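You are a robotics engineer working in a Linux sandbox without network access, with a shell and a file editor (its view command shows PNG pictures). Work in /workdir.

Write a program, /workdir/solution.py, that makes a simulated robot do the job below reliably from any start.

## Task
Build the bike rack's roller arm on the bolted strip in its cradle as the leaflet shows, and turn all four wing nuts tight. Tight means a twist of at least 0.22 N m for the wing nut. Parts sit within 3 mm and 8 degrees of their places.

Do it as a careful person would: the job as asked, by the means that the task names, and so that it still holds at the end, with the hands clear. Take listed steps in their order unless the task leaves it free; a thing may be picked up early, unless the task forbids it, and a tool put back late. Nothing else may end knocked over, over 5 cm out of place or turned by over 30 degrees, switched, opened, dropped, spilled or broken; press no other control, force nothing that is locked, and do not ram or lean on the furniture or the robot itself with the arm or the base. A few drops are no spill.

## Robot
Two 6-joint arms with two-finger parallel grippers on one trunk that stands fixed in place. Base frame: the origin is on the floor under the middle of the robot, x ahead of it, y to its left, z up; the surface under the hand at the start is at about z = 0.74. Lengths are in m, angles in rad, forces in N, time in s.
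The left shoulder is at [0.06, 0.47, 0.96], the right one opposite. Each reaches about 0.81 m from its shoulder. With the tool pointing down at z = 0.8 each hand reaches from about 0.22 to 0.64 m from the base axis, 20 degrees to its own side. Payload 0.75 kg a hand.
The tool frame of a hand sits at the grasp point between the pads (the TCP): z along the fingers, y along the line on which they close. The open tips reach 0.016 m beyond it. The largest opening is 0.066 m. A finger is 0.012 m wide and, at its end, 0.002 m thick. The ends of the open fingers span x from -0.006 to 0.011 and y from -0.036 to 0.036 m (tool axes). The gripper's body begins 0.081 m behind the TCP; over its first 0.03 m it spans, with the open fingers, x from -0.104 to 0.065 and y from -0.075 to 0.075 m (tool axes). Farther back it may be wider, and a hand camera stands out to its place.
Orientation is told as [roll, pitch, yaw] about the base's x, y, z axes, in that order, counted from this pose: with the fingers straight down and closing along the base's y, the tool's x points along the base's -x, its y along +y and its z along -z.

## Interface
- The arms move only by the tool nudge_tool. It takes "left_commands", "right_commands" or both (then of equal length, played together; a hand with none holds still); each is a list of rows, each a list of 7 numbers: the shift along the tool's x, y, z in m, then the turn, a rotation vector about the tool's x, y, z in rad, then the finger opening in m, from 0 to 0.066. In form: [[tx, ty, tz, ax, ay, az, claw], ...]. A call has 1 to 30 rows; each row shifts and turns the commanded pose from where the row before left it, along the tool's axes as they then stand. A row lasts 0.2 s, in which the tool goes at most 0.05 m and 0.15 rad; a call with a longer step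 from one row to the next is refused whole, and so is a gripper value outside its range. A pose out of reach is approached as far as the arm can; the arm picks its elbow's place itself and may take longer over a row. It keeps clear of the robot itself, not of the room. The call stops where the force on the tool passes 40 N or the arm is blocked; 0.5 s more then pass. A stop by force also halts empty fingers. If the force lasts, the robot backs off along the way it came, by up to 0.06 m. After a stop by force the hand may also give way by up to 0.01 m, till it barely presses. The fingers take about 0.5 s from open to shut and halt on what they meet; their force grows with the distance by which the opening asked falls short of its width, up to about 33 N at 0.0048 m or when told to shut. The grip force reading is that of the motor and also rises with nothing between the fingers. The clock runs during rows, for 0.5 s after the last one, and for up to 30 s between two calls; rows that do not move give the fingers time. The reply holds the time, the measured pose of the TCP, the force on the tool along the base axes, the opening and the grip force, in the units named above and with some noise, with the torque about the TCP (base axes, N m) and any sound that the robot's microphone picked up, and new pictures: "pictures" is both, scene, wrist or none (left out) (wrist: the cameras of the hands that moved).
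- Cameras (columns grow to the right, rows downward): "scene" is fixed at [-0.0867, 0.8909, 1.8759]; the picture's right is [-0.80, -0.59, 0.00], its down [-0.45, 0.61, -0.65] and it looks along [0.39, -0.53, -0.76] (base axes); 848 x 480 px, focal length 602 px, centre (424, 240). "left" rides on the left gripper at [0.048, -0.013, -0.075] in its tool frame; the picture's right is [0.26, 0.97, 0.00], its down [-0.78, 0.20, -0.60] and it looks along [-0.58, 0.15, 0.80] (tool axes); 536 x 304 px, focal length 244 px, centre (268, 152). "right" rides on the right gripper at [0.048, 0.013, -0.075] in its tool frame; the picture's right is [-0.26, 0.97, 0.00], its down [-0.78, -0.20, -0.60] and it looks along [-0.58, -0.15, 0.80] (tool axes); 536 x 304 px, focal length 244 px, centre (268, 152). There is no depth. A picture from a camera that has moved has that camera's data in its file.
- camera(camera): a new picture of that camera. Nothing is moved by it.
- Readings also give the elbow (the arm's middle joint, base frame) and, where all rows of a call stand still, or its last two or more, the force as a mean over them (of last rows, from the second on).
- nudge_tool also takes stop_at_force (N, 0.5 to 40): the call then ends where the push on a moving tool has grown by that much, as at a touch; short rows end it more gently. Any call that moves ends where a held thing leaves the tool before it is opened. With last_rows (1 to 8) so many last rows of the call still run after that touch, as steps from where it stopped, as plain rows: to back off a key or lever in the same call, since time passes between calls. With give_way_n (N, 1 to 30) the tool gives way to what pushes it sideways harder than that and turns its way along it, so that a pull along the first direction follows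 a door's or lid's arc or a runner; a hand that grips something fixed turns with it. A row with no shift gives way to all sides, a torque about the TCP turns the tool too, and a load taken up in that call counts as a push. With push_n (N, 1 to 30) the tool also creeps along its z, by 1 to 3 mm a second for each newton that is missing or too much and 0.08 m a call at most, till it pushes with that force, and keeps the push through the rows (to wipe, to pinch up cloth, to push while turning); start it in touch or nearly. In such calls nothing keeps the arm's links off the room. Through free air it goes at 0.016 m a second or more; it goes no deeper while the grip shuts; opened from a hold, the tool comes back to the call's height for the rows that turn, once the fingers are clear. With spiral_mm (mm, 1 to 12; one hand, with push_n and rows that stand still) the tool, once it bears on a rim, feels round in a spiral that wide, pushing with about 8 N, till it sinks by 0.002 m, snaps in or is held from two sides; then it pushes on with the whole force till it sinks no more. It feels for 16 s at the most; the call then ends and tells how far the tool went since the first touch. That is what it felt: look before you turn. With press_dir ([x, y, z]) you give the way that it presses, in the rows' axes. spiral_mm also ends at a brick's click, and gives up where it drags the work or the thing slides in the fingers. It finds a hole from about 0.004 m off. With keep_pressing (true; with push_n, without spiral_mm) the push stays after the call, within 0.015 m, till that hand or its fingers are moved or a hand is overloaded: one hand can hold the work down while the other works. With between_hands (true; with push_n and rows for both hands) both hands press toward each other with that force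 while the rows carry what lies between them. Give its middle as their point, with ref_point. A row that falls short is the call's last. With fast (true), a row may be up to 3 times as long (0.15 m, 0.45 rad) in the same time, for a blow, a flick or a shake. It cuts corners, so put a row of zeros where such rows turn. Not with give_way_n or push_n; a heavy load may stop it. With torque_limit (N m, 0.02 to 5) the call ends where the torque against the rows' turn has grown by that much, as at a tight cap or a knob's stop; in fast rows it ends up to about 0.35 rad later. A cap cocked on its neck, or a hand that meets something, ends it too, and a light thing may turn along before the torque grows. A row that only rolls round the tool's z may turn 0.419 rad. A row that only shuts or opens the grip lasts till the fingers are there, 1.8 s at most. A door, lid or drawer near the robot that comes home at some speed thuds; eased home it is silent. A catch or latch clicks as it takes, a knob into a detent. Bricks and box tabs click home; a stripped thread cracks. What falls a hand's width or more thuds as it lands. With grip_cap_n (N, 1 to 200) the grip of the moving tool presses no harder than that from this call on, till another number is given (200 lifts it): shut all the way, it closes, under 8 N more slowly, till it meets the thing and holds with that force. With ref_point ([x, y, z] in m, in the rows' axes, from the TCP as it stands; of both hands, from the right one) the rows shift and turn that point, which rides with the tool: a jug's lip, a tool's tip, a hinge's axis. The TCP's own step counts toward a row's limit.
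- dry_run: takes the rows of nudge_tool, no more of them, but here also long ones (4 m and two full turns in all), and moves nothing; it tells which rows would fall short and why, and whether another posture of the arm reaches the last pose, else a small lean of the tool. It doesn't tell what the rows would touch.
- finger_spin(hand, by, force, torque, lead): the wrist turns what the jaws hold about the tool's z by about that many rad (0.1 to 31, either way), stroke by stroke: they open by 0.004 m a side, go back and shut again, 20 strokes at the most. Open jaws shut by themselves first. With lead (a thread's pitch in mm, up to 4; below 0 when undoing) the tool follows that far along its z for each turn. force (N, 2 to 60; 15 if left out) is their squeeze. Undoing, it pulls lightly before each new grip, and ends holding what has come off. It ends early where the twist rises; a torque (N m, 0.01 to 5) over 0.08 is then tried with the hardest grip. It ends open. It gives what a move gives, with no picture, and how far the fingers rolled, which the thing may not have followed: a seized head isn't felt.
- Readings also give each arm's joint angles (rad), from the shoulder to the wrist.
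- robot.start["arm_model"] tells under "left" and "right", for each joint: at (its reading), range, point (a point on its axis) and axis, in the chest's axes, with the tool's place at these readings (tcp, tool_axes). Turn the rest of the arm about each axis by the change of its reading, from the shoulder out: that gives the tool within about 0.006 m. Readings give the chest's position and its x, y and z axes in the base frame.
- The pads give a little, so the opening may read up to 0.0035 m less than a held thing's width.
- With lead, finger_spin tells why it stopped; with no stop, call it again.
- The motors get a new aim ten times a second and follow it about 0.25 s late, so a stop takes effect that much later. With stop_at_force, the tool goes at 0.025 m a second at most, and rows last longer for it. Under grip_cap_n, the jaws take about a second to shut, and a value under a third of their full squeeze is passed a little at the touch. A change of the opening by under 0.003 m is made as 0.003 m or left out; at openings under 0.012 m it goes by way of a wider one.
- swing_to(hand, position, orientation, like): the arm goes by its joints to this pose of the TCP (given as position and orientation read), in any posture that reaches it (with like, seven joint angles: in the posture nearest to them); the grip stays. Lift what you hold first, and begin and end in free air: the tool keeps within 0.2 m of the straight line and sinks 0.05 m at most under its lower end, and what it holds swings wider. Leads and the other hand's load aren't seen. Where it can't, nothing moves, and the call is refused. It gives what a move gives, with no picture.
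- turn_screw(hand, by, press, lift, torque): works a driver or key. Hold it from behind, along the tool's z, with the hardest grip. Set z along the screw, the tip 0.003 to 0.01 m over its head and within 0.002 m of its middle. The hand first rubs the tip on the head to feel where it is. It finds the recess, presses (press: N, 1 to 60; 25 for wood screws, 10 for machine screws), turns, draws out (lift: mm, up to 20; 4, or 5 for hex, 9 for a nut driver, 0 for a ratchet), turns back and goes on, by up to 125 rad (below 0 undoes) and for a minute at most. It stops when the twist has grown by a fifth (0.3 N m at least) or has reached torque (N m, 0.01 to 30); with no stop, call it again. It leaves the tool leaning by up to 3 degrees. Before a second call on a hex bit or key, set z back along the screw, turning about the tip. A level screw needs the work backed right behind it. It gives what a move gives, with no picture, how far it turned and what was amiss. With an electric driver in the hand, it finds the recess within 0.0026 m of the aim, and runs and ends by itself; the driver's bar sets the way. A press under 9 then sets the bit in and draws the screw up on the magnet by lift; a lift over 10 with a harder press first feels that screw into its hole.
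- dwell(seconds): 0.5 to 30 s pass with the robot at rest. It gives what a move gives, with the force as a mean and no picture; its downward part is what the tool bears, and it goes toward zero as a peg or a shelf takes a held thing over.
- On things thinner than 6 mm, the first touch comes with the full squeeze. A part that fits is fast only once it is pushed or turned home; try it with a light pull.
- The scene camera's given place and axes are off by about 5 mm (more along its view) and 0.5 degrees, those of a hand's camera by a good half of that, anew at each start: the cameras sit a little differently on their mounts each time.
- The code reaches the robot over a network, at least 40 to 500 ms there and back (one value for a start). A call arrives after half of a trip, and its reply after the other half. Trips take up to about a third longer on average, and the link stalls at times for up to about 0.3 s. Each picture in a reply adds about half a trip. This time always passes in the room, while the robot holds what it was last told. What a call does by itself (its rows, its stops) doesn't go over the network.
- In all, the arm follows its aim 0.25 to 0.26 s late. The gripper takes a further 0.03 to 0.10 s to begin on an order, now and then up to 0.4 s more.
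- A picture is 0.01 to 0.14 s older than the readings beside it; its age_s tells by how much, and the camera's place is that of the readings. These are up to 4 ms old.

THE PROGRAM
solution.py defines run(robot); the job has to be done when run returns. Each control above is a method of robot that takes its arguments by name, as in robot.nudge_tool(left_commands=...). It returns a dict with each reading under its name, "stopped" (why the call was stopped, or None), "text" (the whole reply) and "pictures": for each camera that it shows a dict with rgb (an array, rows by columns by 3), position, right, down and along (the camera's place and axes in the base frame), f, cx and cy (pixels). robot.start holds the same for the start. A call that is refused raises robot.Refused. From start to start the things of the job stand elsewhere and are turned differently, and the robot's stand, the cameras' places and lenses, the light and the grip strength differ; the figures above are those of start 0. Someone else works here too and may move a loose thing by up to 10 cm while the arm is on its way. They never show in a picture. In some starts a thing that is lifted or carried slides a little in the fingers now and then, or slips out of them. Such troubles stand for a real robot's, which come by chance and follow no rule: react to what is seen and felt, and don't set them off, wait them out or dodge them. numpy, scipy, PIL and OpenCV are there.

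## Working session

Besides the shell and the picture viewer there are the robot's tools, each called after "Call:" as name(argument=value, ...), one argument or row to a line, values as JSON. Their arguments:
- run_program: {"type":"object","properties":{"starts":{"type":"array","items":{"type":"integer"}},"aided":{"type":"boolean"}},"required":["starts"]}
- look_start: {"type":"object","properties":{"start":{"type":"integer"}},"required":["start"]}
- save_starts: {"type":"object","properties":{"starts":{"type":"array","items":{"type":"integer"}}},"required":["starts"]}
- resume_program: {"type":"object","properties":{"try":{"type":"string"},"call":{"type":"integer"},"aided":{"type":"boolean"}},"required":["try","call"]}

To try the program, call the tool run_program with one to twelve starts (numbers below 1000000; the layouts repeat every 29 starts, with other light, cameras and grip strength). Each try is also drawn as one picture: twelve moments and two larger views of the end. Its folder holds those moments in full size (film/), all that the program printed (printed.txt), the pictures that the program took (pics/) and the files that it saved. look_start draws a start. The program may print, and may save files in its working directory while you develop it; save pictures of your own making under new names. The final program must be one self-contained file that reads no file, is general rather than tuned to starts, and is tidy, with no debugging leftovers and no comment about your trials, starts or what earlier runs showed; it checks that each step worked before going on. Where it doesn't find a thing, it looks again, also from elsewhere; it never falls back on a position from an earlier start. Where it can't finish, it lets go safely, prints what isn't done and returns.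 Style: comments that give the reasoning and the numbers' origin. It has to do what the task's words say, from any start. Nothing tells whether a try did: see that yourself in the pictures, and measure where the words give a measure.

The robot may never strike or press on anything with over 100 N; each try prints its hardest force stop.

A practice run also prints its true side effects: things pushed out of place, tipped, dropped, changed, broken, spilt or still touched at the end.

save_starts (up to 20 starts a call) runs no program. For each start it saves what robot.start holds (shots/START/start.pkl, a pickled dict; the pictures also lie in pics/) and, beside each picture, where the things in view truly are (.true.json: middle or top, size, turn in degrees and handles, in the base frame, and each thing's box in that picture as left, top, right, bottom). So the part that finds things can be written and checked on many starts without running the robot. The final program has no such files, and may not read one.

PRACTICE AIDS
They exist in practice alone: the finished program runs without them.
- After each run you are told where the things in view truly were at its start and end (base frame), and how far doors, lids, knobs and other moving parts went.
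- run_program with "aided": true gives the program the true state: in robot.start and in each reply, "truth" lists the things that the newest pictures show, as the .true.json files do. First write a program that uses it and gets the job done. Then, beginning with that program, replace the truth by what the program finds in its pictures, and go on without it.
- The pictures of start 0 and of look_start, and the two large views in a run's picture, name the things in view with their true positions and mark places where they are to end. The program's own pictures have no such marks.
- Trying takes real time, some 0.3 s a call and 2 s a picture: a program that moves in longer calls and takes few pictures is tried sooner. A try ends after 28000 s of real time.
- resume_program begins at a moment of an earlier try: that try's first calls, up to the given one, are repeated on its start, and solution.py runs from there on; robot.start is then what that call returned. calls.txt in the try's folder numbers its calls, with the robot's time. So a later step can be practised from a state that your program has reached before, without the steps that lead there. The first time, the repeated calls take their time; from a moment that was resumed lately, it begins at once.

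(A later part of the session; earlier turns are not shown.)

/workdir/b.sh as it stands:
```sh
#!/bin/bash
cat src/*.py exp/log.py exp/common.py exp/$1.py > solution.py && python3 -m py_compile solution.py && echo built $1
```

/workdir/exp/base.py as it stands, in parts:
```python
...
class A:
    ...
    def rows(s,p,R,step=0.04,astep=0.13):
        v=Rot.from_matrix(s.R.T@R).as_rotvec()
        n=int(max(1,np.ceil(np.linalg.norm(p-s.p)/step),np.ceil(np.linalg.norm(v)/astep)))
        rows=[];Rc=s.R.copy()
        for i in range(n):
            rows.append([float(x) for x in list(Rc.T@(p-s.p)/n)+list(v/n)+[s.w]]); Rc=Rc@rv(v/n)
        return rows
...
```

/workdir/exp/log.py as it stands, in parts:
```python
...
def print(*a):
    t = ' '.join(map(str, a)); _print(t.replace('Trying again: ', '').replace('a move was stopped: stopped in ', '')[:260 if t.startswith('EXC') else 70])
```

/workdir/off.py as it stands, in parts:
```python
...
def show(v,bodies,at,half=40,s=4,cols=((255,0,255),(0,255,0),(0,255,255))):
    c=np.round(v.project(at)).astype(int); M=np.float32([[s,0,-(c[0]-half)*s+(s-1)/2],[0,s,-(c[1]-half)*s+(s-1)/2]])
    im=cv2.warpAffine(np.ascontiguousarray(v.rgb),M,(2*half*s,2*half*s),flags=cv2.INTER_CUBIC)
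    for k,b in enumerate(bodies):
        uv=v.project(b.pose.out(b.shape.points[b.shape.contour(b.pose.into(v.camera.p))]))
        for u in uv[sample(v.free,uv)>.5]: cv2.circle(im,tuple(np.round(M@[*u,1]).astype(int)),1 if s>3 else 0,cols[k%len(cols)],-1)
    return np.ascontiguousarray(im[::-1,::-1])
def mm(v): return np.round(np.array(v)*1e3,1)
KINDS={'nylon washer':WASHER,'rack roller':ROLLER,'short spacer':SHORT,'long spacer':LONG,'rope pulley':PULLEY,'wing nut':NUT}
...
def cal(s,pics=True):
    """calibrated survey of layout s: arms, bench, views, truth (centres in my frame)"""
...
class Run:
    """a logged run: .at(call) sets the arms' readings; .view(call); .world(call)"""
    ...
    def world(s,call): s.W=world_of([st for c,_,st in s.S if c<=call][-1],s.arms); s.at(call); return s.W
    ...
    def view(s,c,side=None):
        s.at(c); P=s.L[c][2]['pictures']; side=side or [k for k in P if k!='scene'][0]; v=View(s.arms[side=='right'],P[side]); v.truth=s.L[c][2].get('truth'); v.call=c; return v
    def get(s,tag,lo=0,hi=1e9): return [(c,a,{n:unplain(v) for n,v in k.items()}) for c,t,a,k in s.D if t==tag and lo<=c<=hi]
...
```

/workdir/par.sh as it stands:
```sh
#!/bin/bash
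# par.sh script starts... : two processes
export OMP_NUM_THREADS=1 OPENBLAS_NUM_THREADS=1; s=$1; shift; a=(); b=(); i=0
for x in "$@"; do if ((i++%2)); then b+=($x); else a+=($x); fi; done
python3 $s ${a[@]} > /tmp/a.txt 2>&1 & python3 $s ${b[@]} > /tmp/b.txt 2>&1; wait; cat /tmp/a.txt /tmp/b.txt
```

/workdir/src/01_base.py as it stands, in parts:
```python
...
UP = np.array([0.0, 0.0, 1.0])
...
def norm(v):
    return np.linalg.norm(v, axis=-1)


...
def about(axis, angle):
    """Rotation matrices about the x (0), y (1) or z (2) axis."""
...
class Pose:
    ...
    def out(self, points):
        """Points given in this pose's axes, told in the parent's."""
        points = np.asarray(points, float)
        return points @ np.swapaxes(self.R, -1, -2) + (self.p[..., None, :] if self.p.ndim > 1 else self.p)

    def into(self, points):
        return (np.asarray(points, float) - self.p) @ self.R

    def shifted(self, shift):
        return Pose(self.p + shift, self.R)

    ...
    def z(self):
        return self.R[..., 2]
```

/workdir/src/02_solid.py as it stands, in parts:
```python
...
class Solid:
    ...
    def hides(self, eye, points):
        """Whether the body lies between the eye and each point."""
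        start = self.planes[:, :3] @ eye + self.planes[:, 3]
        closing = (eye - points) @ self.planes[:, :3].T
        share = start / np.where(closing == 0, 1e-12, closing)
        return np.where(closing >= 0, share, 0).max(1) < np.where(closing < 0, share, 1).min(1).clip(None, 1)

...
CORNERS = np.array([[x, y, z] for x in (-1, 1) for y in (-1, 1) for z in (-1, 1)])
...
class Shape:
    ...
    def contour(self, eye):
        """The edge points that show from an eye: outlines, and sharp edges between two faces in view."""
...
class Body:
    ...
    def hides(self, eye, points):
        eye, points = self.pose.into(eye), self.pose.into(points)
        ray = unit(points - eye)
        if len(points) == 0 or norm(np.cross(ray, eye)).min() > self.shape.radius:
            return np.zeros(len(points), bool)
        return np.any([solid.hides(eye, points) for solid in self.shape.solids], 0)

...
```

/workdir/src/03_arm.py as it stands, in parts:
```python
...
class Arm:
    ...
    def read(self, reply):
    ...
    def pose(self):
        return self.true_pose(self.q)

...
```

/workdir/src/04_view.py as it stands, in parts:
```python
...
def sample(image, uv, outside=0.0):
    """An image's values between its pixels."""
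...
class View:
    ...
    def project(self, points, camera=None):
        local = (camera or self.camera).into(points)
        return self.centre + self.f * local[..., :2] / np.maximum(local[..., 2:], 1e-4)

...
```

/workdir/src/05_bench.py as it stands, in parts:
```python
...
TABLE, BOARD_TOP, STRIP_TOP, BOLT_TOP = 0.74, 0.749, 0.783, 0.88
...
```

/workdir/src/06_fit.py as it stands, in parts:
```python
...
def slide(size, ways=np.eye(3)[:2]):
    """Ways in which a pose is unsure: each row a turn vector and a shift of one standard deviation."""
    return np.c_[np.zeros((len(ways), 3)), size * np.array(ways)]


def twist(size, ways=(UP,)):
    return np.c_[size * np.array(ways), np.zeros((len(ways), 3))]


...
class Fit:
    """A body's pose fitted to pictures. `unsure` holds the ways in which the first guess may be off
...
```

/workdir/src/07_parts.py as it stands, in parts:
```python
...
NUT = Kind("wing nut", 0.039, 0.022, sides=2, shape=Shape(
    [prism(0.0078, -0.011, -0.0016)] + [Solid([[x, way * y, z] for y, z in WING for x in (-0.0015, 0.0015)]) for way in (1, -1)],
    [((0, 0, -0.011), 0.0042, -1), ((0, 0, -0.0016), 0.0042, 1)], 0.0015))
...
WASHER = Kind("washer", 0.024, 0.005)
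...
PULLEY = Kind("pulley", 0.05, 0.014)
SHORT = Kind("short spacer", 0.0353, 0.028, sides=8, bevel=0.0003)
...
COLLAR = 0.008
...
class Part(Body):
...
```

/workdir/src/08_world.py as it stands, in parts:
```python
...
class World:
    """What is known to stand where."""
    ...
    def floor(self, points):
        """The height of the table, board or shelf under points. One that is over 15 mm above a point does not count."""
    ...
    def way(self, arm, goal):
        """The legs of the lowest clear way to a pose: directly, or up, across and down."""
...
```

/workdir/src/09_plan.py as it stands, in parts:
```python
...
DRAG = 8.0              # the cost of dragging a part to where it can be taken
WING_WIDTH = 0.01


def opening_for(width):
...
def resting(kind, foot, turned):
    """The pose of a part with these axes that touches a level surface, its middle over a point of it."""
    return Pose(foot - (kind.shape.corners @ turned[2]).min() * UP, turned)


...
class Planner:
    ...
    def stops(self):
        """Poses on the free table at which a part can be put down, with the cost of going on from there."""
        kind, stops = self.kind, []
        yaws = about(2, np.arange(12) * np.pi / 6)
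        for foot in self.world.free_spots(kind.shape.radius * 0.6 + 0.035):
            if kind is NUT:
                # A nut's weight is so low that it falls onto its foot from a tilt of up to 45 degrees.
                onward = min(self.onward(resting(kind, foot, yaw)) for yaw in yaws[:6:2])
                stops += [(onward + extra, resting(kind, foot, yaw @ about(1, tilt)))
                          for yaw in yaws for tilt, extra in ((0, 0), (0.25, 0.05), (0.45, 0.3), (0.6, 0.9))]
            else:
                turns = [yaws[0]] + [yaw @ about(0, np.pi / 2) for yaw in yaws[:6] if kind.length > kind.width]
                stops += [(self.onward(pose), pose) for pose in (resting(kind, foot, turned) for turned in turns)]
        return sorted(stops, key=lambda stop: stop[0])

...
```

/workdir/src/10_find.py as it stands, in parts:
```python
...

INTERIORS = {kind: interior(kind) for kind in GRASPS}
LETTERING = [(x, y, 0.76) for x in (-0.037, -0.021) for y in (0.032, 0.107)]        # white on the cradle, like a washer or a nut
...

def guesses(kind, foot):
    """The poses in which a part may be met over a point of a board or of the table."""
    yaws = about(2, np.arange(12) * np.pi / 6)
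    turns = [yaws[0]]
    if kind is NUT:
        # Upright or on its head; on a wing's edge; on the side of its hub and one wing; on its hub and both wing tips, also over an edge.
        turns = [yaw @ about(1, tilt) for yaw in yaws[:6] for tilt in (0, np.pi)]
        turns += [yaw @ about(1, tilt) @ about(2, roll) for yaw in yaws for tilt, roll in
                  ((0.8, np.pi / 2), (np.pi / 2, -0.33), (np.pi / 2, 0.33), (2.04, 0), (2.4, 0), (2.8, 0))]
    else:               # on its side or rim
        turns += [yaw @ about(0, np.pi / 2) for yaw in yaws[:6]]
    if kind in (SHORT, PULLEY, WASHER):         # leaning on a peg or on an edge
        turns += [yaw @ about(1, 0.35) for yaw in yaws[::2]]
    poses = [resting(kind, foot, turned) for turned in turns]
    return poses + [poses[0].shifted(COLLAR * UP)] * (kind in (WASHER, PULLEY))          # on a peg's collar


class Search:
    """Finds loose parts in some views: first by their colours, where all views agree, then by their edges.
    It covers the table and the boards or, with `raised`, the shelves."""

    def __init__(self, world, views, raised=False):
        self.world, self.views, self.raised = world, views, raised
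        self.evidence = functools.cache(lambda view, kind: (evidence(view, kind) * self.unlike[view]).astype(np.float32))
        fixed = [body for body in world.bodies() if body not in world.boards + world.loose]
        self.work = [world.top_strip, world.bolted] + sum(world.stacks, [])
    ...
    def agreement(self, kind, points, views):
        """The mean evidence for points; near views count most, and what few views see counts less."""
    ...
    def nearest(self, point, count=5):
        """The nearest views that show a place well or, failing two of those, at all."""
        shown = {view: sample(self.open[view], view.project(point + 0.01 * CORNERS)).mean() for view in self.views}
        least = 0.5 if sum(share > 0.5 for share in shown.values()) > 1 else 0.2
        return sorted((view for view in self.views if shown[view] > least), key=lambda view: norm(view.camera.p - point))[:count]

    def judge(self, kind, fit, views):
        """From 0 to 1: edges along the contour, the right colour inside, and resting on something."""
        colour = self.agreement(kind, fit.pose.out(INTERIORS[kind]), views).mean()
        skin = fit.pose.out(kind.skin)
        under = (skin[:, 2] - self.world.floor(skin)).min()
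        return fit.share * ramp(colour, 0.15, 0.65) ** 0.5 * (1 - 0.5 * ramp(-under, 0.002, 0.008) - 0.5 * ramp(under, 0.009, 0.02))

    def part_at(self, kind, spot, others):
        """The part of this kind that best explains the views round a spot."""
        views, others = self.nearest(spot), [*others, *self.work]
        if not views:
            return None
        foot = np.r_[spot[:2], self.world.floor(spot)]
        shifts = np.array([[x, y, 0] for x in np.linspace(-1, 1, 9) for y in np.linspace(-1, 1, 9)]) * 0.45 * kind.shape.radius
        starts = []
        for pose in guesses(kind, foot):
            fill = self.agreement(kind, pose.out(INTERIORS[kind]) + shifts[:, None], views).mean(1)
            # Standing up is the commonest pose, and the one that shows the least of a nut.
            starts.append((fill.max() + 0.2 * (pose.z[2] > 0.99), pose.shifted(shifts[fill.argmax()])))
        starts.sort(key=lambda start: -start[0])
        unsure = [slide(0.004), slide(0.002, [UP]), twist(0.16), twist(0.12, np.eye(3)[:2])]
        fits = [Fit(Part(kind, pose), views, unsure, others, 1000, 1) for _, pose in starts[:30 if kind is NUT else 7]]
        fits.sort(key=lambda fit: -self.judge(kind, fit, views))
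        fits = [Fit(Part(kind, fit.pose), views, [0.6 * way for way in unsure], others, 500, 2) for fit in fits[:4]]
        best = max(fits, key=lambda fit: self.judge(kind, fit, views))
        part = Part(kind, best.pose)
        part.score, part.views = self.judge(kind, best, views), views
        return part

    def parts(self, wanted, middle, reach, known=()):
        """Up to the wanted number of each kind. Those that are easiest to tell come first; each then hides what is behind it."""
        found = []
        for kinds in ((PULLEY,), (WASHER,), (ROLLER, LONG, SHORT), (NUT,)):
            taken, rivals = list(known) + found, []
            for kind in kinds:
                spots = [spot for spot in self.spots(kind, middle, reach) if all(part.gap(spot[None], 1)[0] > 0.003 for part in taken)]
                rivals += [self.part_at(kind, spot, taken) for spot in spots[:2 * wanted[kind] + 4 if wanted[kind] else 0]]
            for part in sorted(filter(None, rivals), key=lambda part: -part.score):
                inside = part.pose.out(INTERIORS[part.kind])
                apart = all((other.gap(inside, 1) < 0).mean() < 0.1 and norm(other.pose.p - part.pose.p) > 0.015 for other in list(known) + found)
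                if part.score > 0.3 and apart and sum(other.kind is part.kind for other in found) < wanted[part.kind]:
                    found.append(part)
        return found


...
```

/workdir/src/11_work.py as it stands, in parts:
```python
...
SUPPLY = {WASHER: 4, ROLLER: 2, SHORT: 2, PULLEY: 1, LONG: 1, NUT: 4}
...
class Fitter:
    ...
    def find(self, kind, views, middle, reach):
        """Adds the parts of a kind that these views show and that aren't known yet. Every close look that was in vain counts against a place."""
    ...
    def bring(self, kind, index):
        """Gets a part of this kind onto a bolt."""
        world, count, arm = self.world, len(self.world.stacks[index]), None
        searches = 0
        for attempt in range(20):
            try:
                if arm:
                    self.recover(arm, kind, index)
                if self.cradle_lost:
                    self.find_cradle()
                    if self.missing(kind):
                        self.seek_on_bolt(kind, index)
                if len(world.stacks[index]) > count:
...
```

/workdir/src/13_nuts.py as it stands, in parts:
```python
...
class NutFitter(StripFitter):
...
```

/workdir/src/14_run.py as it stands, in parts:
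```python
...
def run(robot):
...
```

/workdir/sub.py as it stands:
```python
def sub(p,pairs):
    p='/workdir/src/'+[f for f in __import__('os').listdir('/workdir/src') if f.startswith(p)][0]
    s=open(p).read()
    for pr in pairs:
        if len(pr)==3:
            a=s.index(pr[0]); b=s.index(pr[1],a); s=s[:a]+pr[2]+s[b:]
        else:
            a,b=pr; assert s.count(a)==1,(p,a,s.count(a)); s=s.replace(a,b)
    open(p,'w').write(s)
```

```bash
cd /workdir; for r in 037 038 039; do python3 d.py $r found,trouble | cut -c1-110; echo; done
```

```text
25 trouble a move was stopped: stopped in row 3 (right hand): the held thing left the tool; the commanded pose
53 found wing nut at=[0.360 -0.166 0.753]t4 score=0.57
97 trouble DROP wing nut [-11.1  30.4] at 98
112 found wing nut at=[0.530 0.219 0.750]t161 score=0.81
243 trouble DROP wing nut [ 7.1 37.8] at 244
258 found wing nut at=[0.479 -0.126 0.880]t1 score=0.49
390 trouble DROP wing nut [ 2.1 30.6] at 391
405 found wing nut at=[0.475 0.108 0.879]t1 score=0.33
534 found wing nut at=[0.457 0.421 0.757]t89 score=0.63
606 trouble DROP wing nut [-39.   -4.7] at 607
621 found wing nut at=[0.341 -0.004 0.753]t0 score=0.67

20 found wing nut at=[0.482 0.142 0.767]t89 score=0.41
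77 trouble DROP wing nut [-10.6 -34.8] at 78
92 found wing nut at=[0.508 0.142 0.879]t0 score=0.38
175 trouble DROP wing nut [16.5 13.7] at 176
196 found wing nut at=[0.649 -0.279 0.748]t87 score=0.57
215 found wing nut at=[0.608 0.151 0.747]t147 score=0.41
326 trouble the wing nut has slipped out of the right hand
340 found wing nut at=[0.354 -0.132 0.750]t13 score=0.57
362 trouble DROP wing nut [ -1.1 -22.3] at 363
383 found wing nut at=[0.520 -0.087 0.879]t4 score=0.47
488 found wing nut at=[0.355 0.280 0.761]t10 score=0.33
510 found wing nut at=[0.476 0.133 0.773]t53 score=0.40
526 found wing nut at=[0.606 0.139 0.745]t122 score=0.53
586 found wing nut at=[0.353 0.276 0.759]t20 score=0.34
604 found wing nut at=[0.475 0.132 0.773]t53 score=0.36
620 found wing nut at=[0.600 0.198 0.747]t89 score=0.38
639 found wing nut at=[0.490 0.139 0.773]t51 score=0.47
779 found wing nut at=[0.351 -0.481 0.753]t47 score=0.32

51 trouble DROP wing nut [-27.4 -16.9] at 52
65 found wing nut at=[0.493 0.256 0.770]t1 score=0.70
123 trouble DROP wing nut [-36.1   1. ] at 124
137 found wing nut at=[0.488 -0.207 0.770]t2 score=0.71
240 trouble DROP wing nut [-27.5 -13. ] at 241
255 found wing nut at=[0.437 0.135 0.748]t86 score=0.70
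357 trouble the wing nut has slipped out of the right hand
372 found wing nut at=[0.370 -0.201 0.747]t90 score=0.54
385 trouble the fingers closed to 0.0028 m on a wing nut
402 found wing nut at=[0.373 -0.180 0.750]t6 score=0.64
419 trouble DROP wing nut [-20.1  13.7] at 420
439 found wing nut at=[0.373 0.033 0.746]t104 score=0.32
```

```bash
cd /workdir; python3 d.py 038 move,recognise,found 0 30 | cut -c1-150;  python3 d.py 038 move,recognise,found 480 600 | cut -c1-150; cat > t101.py <<'E'
from off import *
R=Run('038'); W=R.world(5); ims=[]; at=np.array([.3555,.2705,.757])
print([t for t in R.L[6][2]['truth'] if t['name']=='wing nut'][:1], W.boards[0].pose.into(at))
for i in list(range(1,30))+list(range(440,600)):
    if R.L[i][2].get('pictures'):
        v=R.view(i); uv=v.project(at); d=norm(v.camera.p-at)
        if v.camera.into(at)[2]>0 and 15<uv[0]<521 and 15<uv[1]<289 and sample(v.free,uv[None])[0]>.5 and d<.29:
            im=show(v,[],at,half=int(8/d),s=1+int(d>.2)); ims.append(cv2.resize(im,(150,150))); print(i,round(d,2),end='; ')
ims=ims[:14]; ims+=[0*ims[0]]*(14-len(ims))
cv2.imwrite('pics/v.png',np.vstack([np.hstack(ims[:7]),np.hstack(ims[7:])])[...,::-1])
E
python3 t101.py
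```

```text
0 move wing nut 0 left cost=1.26 at=[0.362 0.273 0.757]t90 stop=None tool=[0.362 0.263 0.767]t127
8 recognise wing nut scores=0.11 0.30 shares=0.24 0.34 now=[-7.2 0.0 -0.0][3 3 -5] [-3.0 -9.8 0.4][7 15 -90]
20 found wing nut at=[0.482 0.142 0.767]t89 score=0.41
20 move wing nut 0 left cost=1.72 at=[0.387 0.367 0.757]t90 stop=[0.410 0.085 0.753]t14 tool=[0.396 0.360 0.764]t157
24 recognise wing nut scores=0.53 0.53 shares=0.53 0.59 now=[1.5 2.2 -0.2][-3 4 -0] [1.3 2.8 -2.8][-10 13 -1]
24 move wing nut 0 right cost=1.92 at=[0.523 -0.506 0.758]t81 stop=[0.360 0.034 0.753]t14 tool=[0.512 -0.508 0.767]t154
30 recognise wing nut scores=0.81 0.73 shares=0.82 0.77 now=[-6.7 0.1 -0.1][-0 -5 -4] [-6.4 0.4 -0.6][-9 -11 -6]
30 move wing nut 0 right cost=2.34 at=[0.517 -0.506 0.757]t90 stop=[0.360 0.034 0.753]t26 tool=[0.506 -0.507 0.765]t157
488 found wing nut at=[0.355 0.280 0.761]t10 score=0.33
488 move wing nut 2 left cost=1.32 at=[0.355 0.280 0.761]t10 stop=[0.361 -0.016 0.751]t0 tool=[0.356 0.282 0.772]t164
494 recognise wing nut scores=0.24 0.37 shares=0.36 0.41 now=[-0.7 -0.9 -0.1][-2 6 2] [2.0 -5.3 -11.1][-159 -67 35]
494 move wing nut 2 left cost=4.94 at=[0.357 0.275 0.751]t161 stop=[0.359 0.184 0.750]t133 tool=[0.360 0.262 0.765]t180
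498 recognise wing nut scores=0.15 0.15 shares=0.35 0.38 now=[1.3 -0.4 -0.1][3 -6 1] [-0.1 -1.4 -0.5][2 25 -16]
510 found wing nut at=[0.476 0.133 0.773]t53 score=0.40
510 move wing nut 2 left cost=4.60 at=[0.476 0.133 0.775]t53 stop=[0.359 0.184 0.758]t73 tool=[0.470 0.133 0.797]t160
514 recognise wing nut scores=0.22 0.08 shares=0.42 0.31 now=[-0.7 -4.9 -0.0][-0 1 1] [2.1 -1.8 -27.5][-75 -125 104]
526 found wing nut at=[0.606 0.139 0.745]t122 score=0.53
586 found wing nut at=[0.353 0.276 0.759]t20 score=0.34
586 move wing nut 2 left cost=1.27 at=[0.353 0.276 0.759]t20 stop=[0.361 -0.016 0.751]t0 tool=[0.348 0.274 0.770]t174
592 recognise wing nut scores=0.17 0.25 shares=0.22 0.33 now=[-0.9 1.3 -0.0][1 -0 -2] [3.9 -4.0 -9.1][135 69 -10]
[{'name': 'wing nut', 'centre': [0.357, 0.269, 0.756], 'size': [0.039, 0.016, 0.022], 'yaw': 0.0, 'tilt': 91, 'foot_top_z': [0.736, 0.776]}] [-0.1423 -0.0467  0.757 ]
8 0.14; 11 0.27; 17 0.26; 20 0.26; 453 0.25; 476 0.27; 494 0.15; 498 0.14; 501 0.27; 507 0.26; 510 0.26; 517 0.28; 550 0.26; 553 0.25; 592 0.14; 595 0.27; 598 0.24; 
```

View /workdir/pics/v.png

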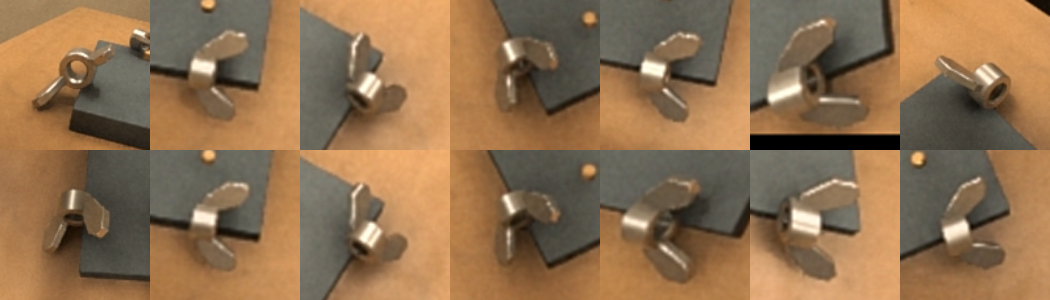

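```bash
cd /workdir; cat > t102.py <<'E'
from off import *
R=Run('038'); W=R.world(5); rows=[]
for at,lo,hi in (((.482,.142,.767),8,21),((.606,.139,.745),512,527),((.608,.151,.747),198,216),((.6,.198,.747),606,621)):
    at=np.array(at); ims=[]; print(mm(W.cradle.pose.into(at)))
    for i in range(lo,hi):
        if R.L[i][2].get('pictures'):
            v=R.view(i); uv=v.project(at); d=norm(v.camera.p-at)
            if v.camera.into(at)[2]>0 and 5<uv[0]<531 and 5<uv[1]<299 and sample(v.free,uv[None])[0]>.5: ims.append(show(v,[],at,half=30,s=2))
    rows.append(np.hstack((ims+[np.zeros((120,120,3),np.uint8)]*4)[:4]))
cv2.imwrite('pics/v.png',np.vstack([np.hstack(rows[:2]),np.hstack(rows[2:])])[...,::-1])
import cProfile,pstats
V=[R.view(i) for i in range(512,527) if R.L[i][2].get('pictures')]; F=NutFitter(W); W.loose=W.loose[:3]
cProfile.run("F.find(NUT,V,np.array([.476,.133,.77]),(.15,.15))",'/tmp/p'); pstats.Stats('/tmp/p').sort_stats('cumtime').print_stats(14)
E
python3 t102.py | cut -c1-130 | grep -v '^$'
```

```text
[-37.5 206.9 767. ]
[ 86.5 202.8 745. ]
[ 88.6 214.8 747. ]
[ 81.  261.9 747. ]
Sat Dec 26 13:01:13 2026    /tmp/p
         2983864 function calls (2983656 primitive calls) in 42.129 seconds
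   Ordered by: cumulative time
   List reduced from 325 to 14 due to restriction <14>
   ncalls  tottime  percall  cumtime  percall filename:lineno(function)
        1    0.000    0.000   42.129   42.129 {built-in method builtins.exec}
        1    0.000    0.000   42.128   42.128 <string>:1(<module>)
        1    0.000    0.000   42.128   42.128 /workdir/src/11_work.py:58(find)
        2    0.004    0.002   34.631   17.316 /workdir/src/10_find.py:146(parts)
       10    0.251    0.025   32.877    3.288 /workdir/src/10_find.py:124(part_at)
      340    0.872    0.003   27.049    0.080 /workdir/src/06_fit.py:72(__init__)
      375    2.712    0.007   17.429    0.046 /workdir/src/06_fit.py:23(__init__)
    15435    0.445    0.000    8.540    0.001 /workdir/src/02_solid.py:97(hides)
   137809    6.768    0.000    6.768    0.000 {method 'reduce' of 'numpy.ufunc' objects}
        2    0.024    0.012    6.600    3.300 /workdir/src/10_find.py:59(__init__)
       45    0.334    0.007    6.344    0.141 /workdir/src/10_find.py:76(open_shelf)
      305    2.227    0.007    6.312    0.021 /workdir/src/06_fit.py:60(scores)
     1202    1.025    0.001    6.245    0.005 /workdir/src/10_find.py:89(agreement)
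    54781    0.290    0.000    4.269    0.000 /workdir/src/01_base.py:23(norm)
```

View /workdir/pics/v.png

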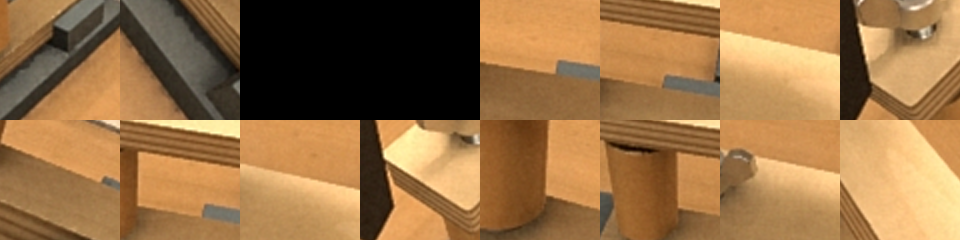

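```bash
cd /workdir; python3 - <<'E'
from sub import sub
sub('10',[("def guesses(kind, foot):","class Search:",'''def usual_turns(kind):
    """The axes with which a part is mostly met."""
    if kind is NUT:
        # Upright or on its head; on a wing's edge; on the side of its hub and one wing; on its hub and both wing tips, also over an edge.
        return [yaw @ about(1, tilt) for yaw in YAWS[:6] for tilt in (0, np.pi)] + [
            yaw @ about(1, tilt) @ about(2, roll) for yaw in YAWS
            for tilt, roll in ((0.8, np.pi / 2), (np.pi / 2, -0.33), (np.pi / 2, 0.33), (2.04, 0), (2.4, 0))]
    # On its end; on its side or rim; leaning on a peg or on an edge.
    leaning = [yaw @ about(1, 0.35) for yaw in YAWS[::2] if kind in (SHORT, PULLEY, WASHER)]
    return [YAWS[0]] + [yaw @ about(0, np.pi / 2) for yaw in YAWS[:6]] + leaning


# Against a peg or across an edge, a nut may lie in any way.
ODD_TURNS = [yaw @ about(1, tilt) @ about(2, roll) for tilt in (0.45, 0.95, 1.5, 2.1, 2.7) for roll in (-0.8, 0, 0.8, np.pi / 2) for yaw in YAWS]


'''),
("INTERIORS = {kind","YAWS = about(2, np.arange(12) * np.pi / 6)\nINTERIORS = {kind"),
("    def part_at(self","    def parts(self",'''    def best_of(self, kind, poses, views, others, tilt):
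        """The part that best explains the views, from these first guesses; `tilt` tells how unsure they are."""
        shifts = np.array([[x, y, 0] for x in np.linspace(-1, 1, 9) for y in np.linspace(-1, 1, 9)]) * 0.45 * kind.shape.radius
        starts = []
        for pose in poses:
            fill = self.agreement(kind, pose.out(INTERIORS[kind][:40]) + shifts[:, None], views).mean(1)
            # Standing up is the commonest pose, and the one that shows the least of a nut.
            starts.append((fill.max() + 0.2 * (pose.z[2] > 0.99), pose.shifted(shifts[fill.argmax()])))
        starts.sort(key=lambda start: -start[0])
        # What is mostly hidden would fit too easily.
        whole = min(len(kind.shape.contour(poses[0].into(views[0].camera.p))), 160)
        score = lambda fit: self.judge(kind, fit, views) * min(fit.count / (0.8 * whole), 1)
        unsure = [slide(0.004), slide(0.017 * tilt, [UP]), twist(0.16), twist(tilt, np.eye(3)[:2])]
        fits = [Fit(Part(kind, pose), views, unsure, others, 1000, 1) for _, pose in starts[:30 if kind is NUT else 7]]
        fits = [Fit(Part(kind, fit.pose), views, [0.6 * way for way in unsure], others, 500, 2) for fit in sorted(fits, key=score)[-4:]]
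        best = max(fits, key=score)
        part = Part(kind, best.pose)
        part.score, part.views = score(best), views
        return part

    def part_at(self, kind, spot, others):
        """The part of this kind that best explains the views round a spot."""
        views, foot = self.nearest(spot), np.r_[spot[:2], self.world.floor(spot)]
        if not views:
            return None
        others = [other for other in [*others, *self.work] if any(other.hides(view.camera.p, spot + 0.04 * CORNERS).any() for view in views)
                  or norm(other.pose.p - spot) < 0.1]
        poses = [resting(kind, foot, turned) for turned in usual_turns(kind)]
        poses += [poses[0].shifted(COLLAR * UP)] * (kind in (WASHER, PULLEY))           # on a peg's collar
        part = self.best_of(kind, poses, views, others, 0.12)
        if kind is NUT and 0.2 < part.score < 0.5 and not self.raised:
            odd = self.best_of(kind, [resting(kind, foot * [1, 1, 0] + (TABLE + 0.003) * UP, turned) for turned in ODD_TURNS], views, others, 0.2)
            part = odd if odd.score > part.score + 0.08 else part
        return part

''')])
sub('09',[("        yaws = about(2, np.arange(12) * np.pi / 6)\n        for foot","        yaws = YAWS\n        for foot")])
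sub('10',[("YAWS = about(2, np.arange(12) * np.pi / 6)\n","")])
sub('09',[("WING_WIDTH = 0.01\n","WING_WIDTH = 0.01\nYAWS = about(2, np.arange(12) * np.pi / 6)\n"),("        yaws = YAWS\n","")])
s=open('src/09_plan.py').read().replace("in yaws","in YAWS").replace("[yaws[0]]","[YAWS[0]]"); open('src/09_plan.py','w').write(s)
E
grep -n "yaws" src/09_plan.py; cat > t103.py <<'E'
from off import *
R=Run('038'); W=R.world(5); W.loose=[p for p in W.loose if norm(p.pose.p-[.357,.27,.757])>.02]
for at,lo,hi in (((.357,.269,.757),8,9),((.357,.269,.757),9,21),((.357,.269,.757),494,495),((.357,.269,.757),498,511),((.357,.269,.757),592,593),((.482,.142,.767),8,21),((.606,.139,.745),512,527),((.608,.151,.747),198,216),((.6,.198,.747),606,621)):
    V=[R.view(i) for i in range(lo,hi) if R.L[i][2].get('pictures')]; t=time.time()
    p=Search(W,V,at[2]>.76).part_at(NUT,np.array(at),[]); print(lo,p and (mm(p.pose.p-at),p.pose.z.round(2),p.pose.R[2,1].round(2),round(p.score,2)),round(time.time()-t,1))
E
python3 t103.py; ./par.sh t98.py 14 15 12 11
```

```text
8 (array([-1.3,  7.1, -9.6]), array([-0.97, -0.23, -0.08]), np.float64(0.38), np.float64(0.18)) 1.3
9 (array([ 0.4,  4.3, -0.5]), array([ 0.34, -0.94,  0.03]), np.float64(0.97), np.float64(0.5)) 6.2
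494 (array([-3.6, -0.6, -5.7]), array([ 0.36, -0.47,  0.81]), np.float64(0.53), np.float64(0.4)) 2.7
498 (array([-2.2,  3.2, -0.8]), array([ 0.06, -1.  , -0.06]), np.float64(0.73), np.float64(0.58)) 12.4
592 (array([ 0.5,  2.2, -3.8]), array([ 0.41, -0.55,  0.73]), np.float64(0.68), np.float64(0.17)) 1.3
8 (array([ 0.5, -2.6, -2. ]), array([ 0.81,  0.55, -0.2 ]), np.float64(-0.34), np.float64(0.47)) 5.8
512 (array([-15.9, -12.4,   1.1]), array([-0.38,  0.91,  0.18]), np.float64(0.54), np.float64(0.08)) 2.3
198 (array([ 8.5, -1.2,  3.1]), array([-0.04,  0.01, -1.  ]), np.float64(0.04), np.float64(0.2)) 2.8
606 (array([ 9.3, -9.4,  4. ]), array([-0., -0.,  1.]), np.float64(0.0), np.float64(0.0)) 1.0
14 (9, -313, 754) views 3 spots [[4, 1], [68, -47], [60, -19], [92, -79]] | [ 4  4 -3] t167 n2 s0.60 e0.63;[ 5  4 -2] t164 n2 s0.57 e0.57;[ 66 -52   7] t5 n2 s0.14 e0.21;
12 (90, -58, 748) views 6 spots [] | [ 0  1 -1] t85 n1 s0.37 e0.62;
15 (41, 254, 753) views 3 spots [[5, 1], [37, 105]] | [ 6 -1 -4] t4 n2 s0.35 e0.37;[ 2 11  7] t101 n2 s0.37 e0.40;[ 47 102   8] t42 n3 s0.10 e0.15;
11 (53, 158, 751) views 5 spots [[49, 81], [-167, 169]] | [55 77 -5] t89 n4 s0.73 e0.73;[-171  164    7] t158 n1 s0.32 e0.48;
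```

```bash
cd /workdir; cat > t104.py <<'E'
# survey search against the truth on the cached layouts
from off import *
import sys
for s in map(int,sys.argv[1:]):
    try: arms,B,V,T=cal(s)
    except Exception as e: print(s,'none'); continue
    W=World(arms,B); t=time.time(); P=Search(W,V).parts(SUPPLY,W.cradle.pose.p,(.3,.63)); T=[x for x in T if x['name'] in KINDS]; bad=[]
    for p in P:
        x=min([x for x in T if KINDS[x['name']] is p.kind],key=lambda x:norm(x['centre']-p.pose.p)); e=norm(x['centre']-p.pose.p); tilt=np.degrees(np.arccos(p.pose.z[2]))
        dt=abs(tilt-x['tilt']) if p.kind is NUT else min(abs(tilt-x['tilt']),abs(180-tilt-x['tilt']))
        if e>.006 or dt>15: bad.append('%s %.0fmm t%.0f/%d s%.2f'%(p.kind.name,e*1e3,tilt,x['tilt'],p.score))
    print(s,len(P),'%.0fs'%(time.time()-t),*bad,flush=True)
E
./par.sh t104.py $(seq 0 28) | sort -n | tr '\n' ';'
```

```text
Still running in the background as job /tmp/bash_jobs.1000/63627bdcb419 (pid 11573).
```

```bash
cat /tmp/a.txt /tmp/b.txt | sort -n | tr '\n' ';'
```

```text
0 9 128s wing nut 419mm t81/90 s0.32 wing nut 413mm t134/90 s0.30;1 14 145s washer 305mm t62/0 s0.50 washer 421mm t86/0 s0.38 washer 350mm t72/0 s0.36 washer 415mm t20/0 s0.35 wing nut 451mm t86/140 s0.45 wing nut 68mm t80/90 s0.44 wing nut 496mm t127/117 s0.41;2 14 126s washer 274mm t67/0 s0.47 washer 354mm t89/0 s0.33 wing nut 530mm t136/76 s0.42 wing nut 429mm t118/90 s0.36;3 12 155s washer 403mm t33/0 s0.40 washer 316mm t67/0 s0.37 wing nut 362mm t130/90 s0.43 wing nut 352mm t136/90 s0.38 wing nut 403mm t37/90 s0.36 wing nut 431mm t122/90 s0.35;4 14 117s washer 426mm t64/0 s0.40 washer 369mm t34/0 s0.39 washer 422mm t89/0 s0.37 washer 336mm t70/0 s0.35 wing nut 410mm t135/90 s0.43 wing nut 78mm t76/81 s0.43 wing nut 391mm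 t137/90 s0.42;5 14 137s washer 345mm t67/0 s0.38 washer 409mm t18/0 s0.38 washer 449mm t3/0 s0.38 washer 378mm t26/0 s0.37 wing nut 422mm t126/90 s0.44 wing nut 88mm t69/90 s0.41;6 12 96s washer 319mm t68/0 s0.39 washer 314mm t90/0 s0.33 wing nut 413mm t130/90 s0.35 wing nut 318mm t137/90 s0.31;7 13 103s washer 360mm t38/0 s0.36 washer 323mm t74/0 s0.31 washer 408mm t12/0 s0.30 wing nut 128mm t73/89 s0.40 wing nut 115mm t73/89 s0.39 wing nut 75mm t68/90 s0.35;8 14 103s washer 361mm t70/0 s0.32 washer 283mm t1/0 s0.32 washer 409mm t89/0 s0.32 washer 433mm t10/0 s0.31 wing nut 514mm t101/90 s0.43 wing nut 406mm t127/90 s0.40;9 14 96s washer 360mm t91/0 s0.37 washer 353mm t70/0 s0.35 washer 399mm t17/0 s0.33 washer 351mm t16/0 s0.31 wing nut 553mm t124/0 s0.42 wing nut 439mm t34/0 s0.40 wing nut 95mm t75/0 s0.39 wing nut 384mm t86/0 s0.38;10 14 96s washer 329mm t56/0 s0.47 washer 448mm t29/0 s0.43 washer 282mm t67/0 s0.36 washer 314mm t69/0 s0.35 wing nut 457mm t91/135 s0.40 wing nut 468mm t139/90 s0.39 wing nut 436mm t118/90 s0.38;11 14 94s washer 361mm t67/0 s0.35 washer 369mm t92/0 s0.34 washer 412mm t87/0 s0.33 washer 379mm t86/0 s0.32 wing nut 547mm t130/90 s0.41 wing nut 549mm t4/90 s0.38 wing nut 466mm t126/90 s0.35 wing nut 431mm t79/90 s0.34;12 10 113s wing nut 372mm t140/89 s0.42 wing nut 40mm t80/90 s0.42 wing nut 154mm t90/90 s0.40;13 13 92s washer 327mm t92/0 s0.33 washer 348mm t3/0 s0.32 washer 438mm t74/0 s0.31 wing nut 431mm t126/90 s0.36 wing nut 356mm t38/90 s0.36 wing nut 457mm t140/90 s0.33 wing nut 352mm t124/90 s0.33;14 14 95s washer 333mm t69/0 s0.39 washer 341mm t68/0 s0.38 washer 305mm t70/0 s0.37 washer 492mm t8/0 s0.33 wing nut 445mm t120/0 s0.39 wing nut 493mm t95/0 s0.38 wing nut 421mm t126/0 s0.36;15 14 92s washer 301mm t70/0 s0.42 washer 413mm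 t67/0 s0.39 washer 383mm t66/0 s0.38 washer 354mm t93/0 s0.32 wing nut 407mm t129/90 s0.40 wing nut 163mm t135/90 s0.38 wing nut 363mm t88/90 s0.37;16 14 87s washer 311mm t63/0 s0.44 washer 333mm t67/0 s0.36 washer 299mm t70/0 s0.35 washer 383mm t32/0 s0.31 wing nut 510mm t88/87 s0.42 wing nut 72mm t74/90 s0.39 wing nut 531mm t136/0 s0.37 wing nut 462mm t132/0 s0.31;
```

```bash
kill -- -$(cat /tmp/bash_jobs.1000/63627bdcb419/pid); cd /workdir; cat t62.py | head -20; cat src/04_view.py | sed -n 1,125p
```

```text
# cache a world per layout (after search) and list the nuts' ways
from off import *
import sys,os
def world_for(s,pics=False):
    c='cache/world%d.pkl'%s
    arms,B,V,T=cal(s,pics or not os.path.exists(c))
    if not os.path.exists(c):
        W=World(arms,B); W.others.append(find_leaflet(W,V)); F=NutFitter(W)
        W.loose=[F.settle(p) for p in Search(W,V).parts(SUPPLY,W.cradle.pose.p,(0.3,0.63))]
        pickle.dump(state_of(W),open(c,'wb'))
    return world_of(pickle.load(open(c,'rb')),arms),V,T
if __name__=='__main__':
  for s in map(int,sys.argv[1:]):
    W,V,T=world_for(s); W.loose=[p for p in W.loose if p.kind is NUT]; W.strip_on=True; W.top_strip.pose=W.bolted.pose.shifted((BUILT_TOP-STRIP[2]/2)*UP)
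    P=Planner(W,NUT,1); out=[]

    for n in W.loose:
        t=min([t for t in T if t['name']=='wing nut'],key=lambda t:norm(t['centre']-n.pose.p))
        d=min(P.detour(a,n,9).cost for a in W.arms)
        w=min(P.rescue(a,n,9).cost for a in W.arms)


# ---------------------------------------------------------------- pictures

def finger_hulls(width):
    """Two convex bodies for each finger (blade and knuckle) in the tool's axes, as the hand camera shows them."""
    blade = [[0.008, 0.0, 0.016], [-0.0016, 0.0, 0.016], [0.008, 0.0028, 0.016], [-0.0016, 0.0028, 0.016],
             [0.019, 0.006, -0.04], [0.019, 0.028, -0.04], [0.019, 0.009, -0.07], [0.019, 0.028, -0.07],
             [-0.033, 0.009, -0.07], [-0.033, 0.03, -0.07]]
    ring = np.arange(12) * np.pi / 6
    knuckle = [[0.0145 + 0.0122 * np.cos(a), y, -0.05 + 0.0122 * np.sin(a)] for a in ring for y in (0.007, 0.033)]
    knuckle += [[0.018, 0.007, -0.08], [0.018, 0.033, -0.08]]
    return [(np.array(body) + [0, width / 2, 0]) * [1, side, 1] for side in (1, -1) for body in (blade, knuckle)]


def fingertip_lines(width):
    """Points on the three straight edges that outline each fingertip in the hand camera (tool axes, measured
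    in pictures), with the outward normals and the edges' directions."""
    near, far = np.array([0.008, width / 2, 0.0157]), np.array([-0.0016, width / 2, 0.0157])
    lines = [(near, far - near, (0.2, 0.8), [0, -0.5, 1]),
             (far, [-0.36, 0.1, -1], (0.002, 0.02), [-1, -1, 0]),
             (near + [0, 0.0028, 0], [0.2, 0.446, -1], (0.002, 0.015), [1, 1, 0])]
    rows = np.array([[start + share * np.array(way), normal, unit(way)]
                     for start, way, span, normal in lines for share in np.linspace(*span, 8)])
    return np.moveaxis(np.vstack([rows, rows * [1, -1, 1]]), 1, 0)


def sample(image, uv, outside=0.0):
    """An image's values between its pixels."""
    uv = np.asarray(uv, np.float32)
    flat = uv.reshape(-1, 2)
    rows = -(-len(flat) // 1024)
    grid = np.full((max(rows, 1) * 1024, 2), -9, np.float32)
    grid[:len(flat)] = np.clip(flat, -9, 9999)
    got = cv2.remap(image, grid.reshape(-1, 1024, 2), None, cv2.INTER_LINEAR,
                    borderMode=cv2.BORDER_CONSTANT, borderValue=(outside,) * 4)
    return got.reshape((-1,) + image.shape[2:])[:len(flat)].reshape(uv.shape[:-1] + image.shape[2:])


def blur(image, sigma):
    return cv2.GaussianBlur(image.astype(np.float32), (0, 0), sigma)


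def ramp(x, low, high):
    return np.clip((x - low) / (high - low), 0, 1)


def grown(mask, pixels):
    size = 2 * pixels + 1
    return cv2.dilate(mask.astype(np.uint8), cv2.getStructuringElement(cv2.MORPH_ELLIPSE, (size, size))) > 0


class View:
    """A hand camera's picture with the arm's readings beside it."""

    def __init__(self, arm, picture):
        self.arm, self.width = arm, arm.width
        self.q = arm.inverse(camera_pose(picture) @ arm.mount.inv())
        self.rgb = np.asarray(picture["rgb"])[..., :3]
        self.f = picture["f"]
        self.centre = np.array([picture["cx"], picture["cy"]]) - 0.5
        self.play = np.zeros(6)         # this picture's own small turn and shift of the tool (joint play)
        self.update()
        self.free = self.fingerless()
        self.smooth = blur(self.rgb, 0.7)
        self.blue, self.green, self.light = self.tints()

    def update(self):
        self.tool = self.arm.true_pose(self.q).turned(self.play[:3]).shifted(self.play[3:])
        self.camera = self.tool @ self.arm.true_mount()

    def project(self, points, camera=None):
        local = (camera or self.camera).into(points)
        return self.centre + self.f * local[..., :2] / np.maximum(local[..., 2:], 1e-4)

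    def rays(self, uv):
        uv = np.asarray(uv, float)
        return np.concatenate([(uv - self.centre) / self.f, np.ones(uv.shape[:-1] + (1,))], -1) @ self.camera.R.T

    def at_height(self, uv, z):
        ray = self.rays(uv)
        return self.camera.p + ray * (z - self.camera.p[2]) / np.minimum(ray[..., 2:], -1e-3)

    def outline(self, points):
        """The mask of a convex body."""
        mask = np.zeros(self.rgb.shape[:2], np.uint8)
        points = np.asarray(points)
        points = points[self.camera.into(points)[:, 2] > 0.004]
        if len(points) > 2:
            hull = cv2.convexHull(np.round(np.clip(self.project(points), -9e3, 9e3) * 8).astype(np.int32))
            cv2.fillConvexPoly(mask, hull, 1, cv2.LINE_8, 3)
        return mask > 0

    def covers(self, body):
        return np.any([self.outline(body.pose.out(solid.corners)) for solid in body.shape.solids], 0)

    def fingerless(self):
        """1 where no finger can be in the way; the margin covers the camera's play on its mount."""
        fingers = np.any([self.outline(self.tool.out(hull)) for hull in finger_hulls(self.width)], 0)
        dark = blur(self.rgb[..., 1], 1.0) < 0.45 * np.median(self.rgb[..., 1][~fingers])
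        return (~grown(grown(fingers, 2) | (grown(fingers, 12) & dark), 2)).astype(np.float32)

    def tints(self):
        """Log colour ratios against the table's wood, which takes out exposure and colour cast."""
        log = np.log(blur(self.rgb, 0.8) + 3)
        blue, green, light = log[..., 2] - log[..., 0], log[..., 1] - log[..., 0], log[..., 1]
        wood = (self.free > 0) & (blue > -1.3) & (blue < -0.45) & (green > -0.5) & (light > 3.5)
        if wood.sum() < 200:
            wood = self.free > 0
        wood &= blue < np.percentile(blue[wood], 25) + 0.15
        blue, green, light = (x - np.median(x[wood]) for x in (blue, green, light))
        # Along the table's own grain and shading, green rises by 0.42 of blue.
        return blue, green - 0.42 * blue, light

    def slate(self):
        return ramp(self.blue, 0.45, 0.75) * ramp(-self.light, -0.35, -0.15)

    def pale(self):
        return ramp(self.light, 0.22, 0.4) * ramp(self.blue, 0.14, 0.27) * ramp(-self.blue, -0.72, -0.6)


def look(arm):
    """A picture with the arm at rest."""
    arm.send(arm.still(1), pictures="wrist")
    return View(arm, arm.reply["pictures"][arm.side])
```

```bash
cd /workdir; sed -i 's/W=World(arms,B); t=/W=World(arms,B); W.others.append(find_leaflet(W,V)); t=/' t104.py; timeout 560 ./par.sh t104.py 0 1 2 3 4 5 6 7 8 9 10 11 12 13 | sort -n | tr '\n' ';'
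```

```text
(no output)
```

```bash
cat /tmp/a.txt /tmp/b.txt | sort -n | tr '\n' ';'; ps aux --sort=-%cpu | head -6 | cut -c1-150
```

```text
0 14 80s;1 14 81s;2 14 69s;3 14 69s;4 14 71s;5 14 67s;6 14 67s;7 14 71s;8 14 77s;9 14 90s wing nut 8mm t49/87 s0.46;10 14 115s;11 14 110s;USER       PID %CPU %MEM    VSZ   RSS TTY      STAT START   TIME COMMAND
root     11165  0.8  0.0      0     0 ?        I    11:43   0:56 [kdamond.0]
root         1  0.3  0.3  64124 13068 ?        S<Ll Dec25   3:05 /process_api --firecracker-init --addr 0.0.0.0:2024 --max-ws-buffer-size 32768 --bloc
root        43  0.1  0.0      0     0 ?        SN   Dec25   1:24 [khugepaged]
root       438  0.0  0.0   5568  1092 ?        Sl   Dec25   0:17 line_io_tools/binary_backend --uid 1000 --gid 1000 --startup-timeout 60 --env {"AWS_C
```

```bash
cd /workdir; sed -i 's/for attempt in range(20):/for attempt in range(25):/' src/11_work.py; ./b.sh full; du -sh runs; df -h /workdir | tail -1
```

```text
built full
11G	runs
/dev/vda        252G   12G   70G  15% /
```

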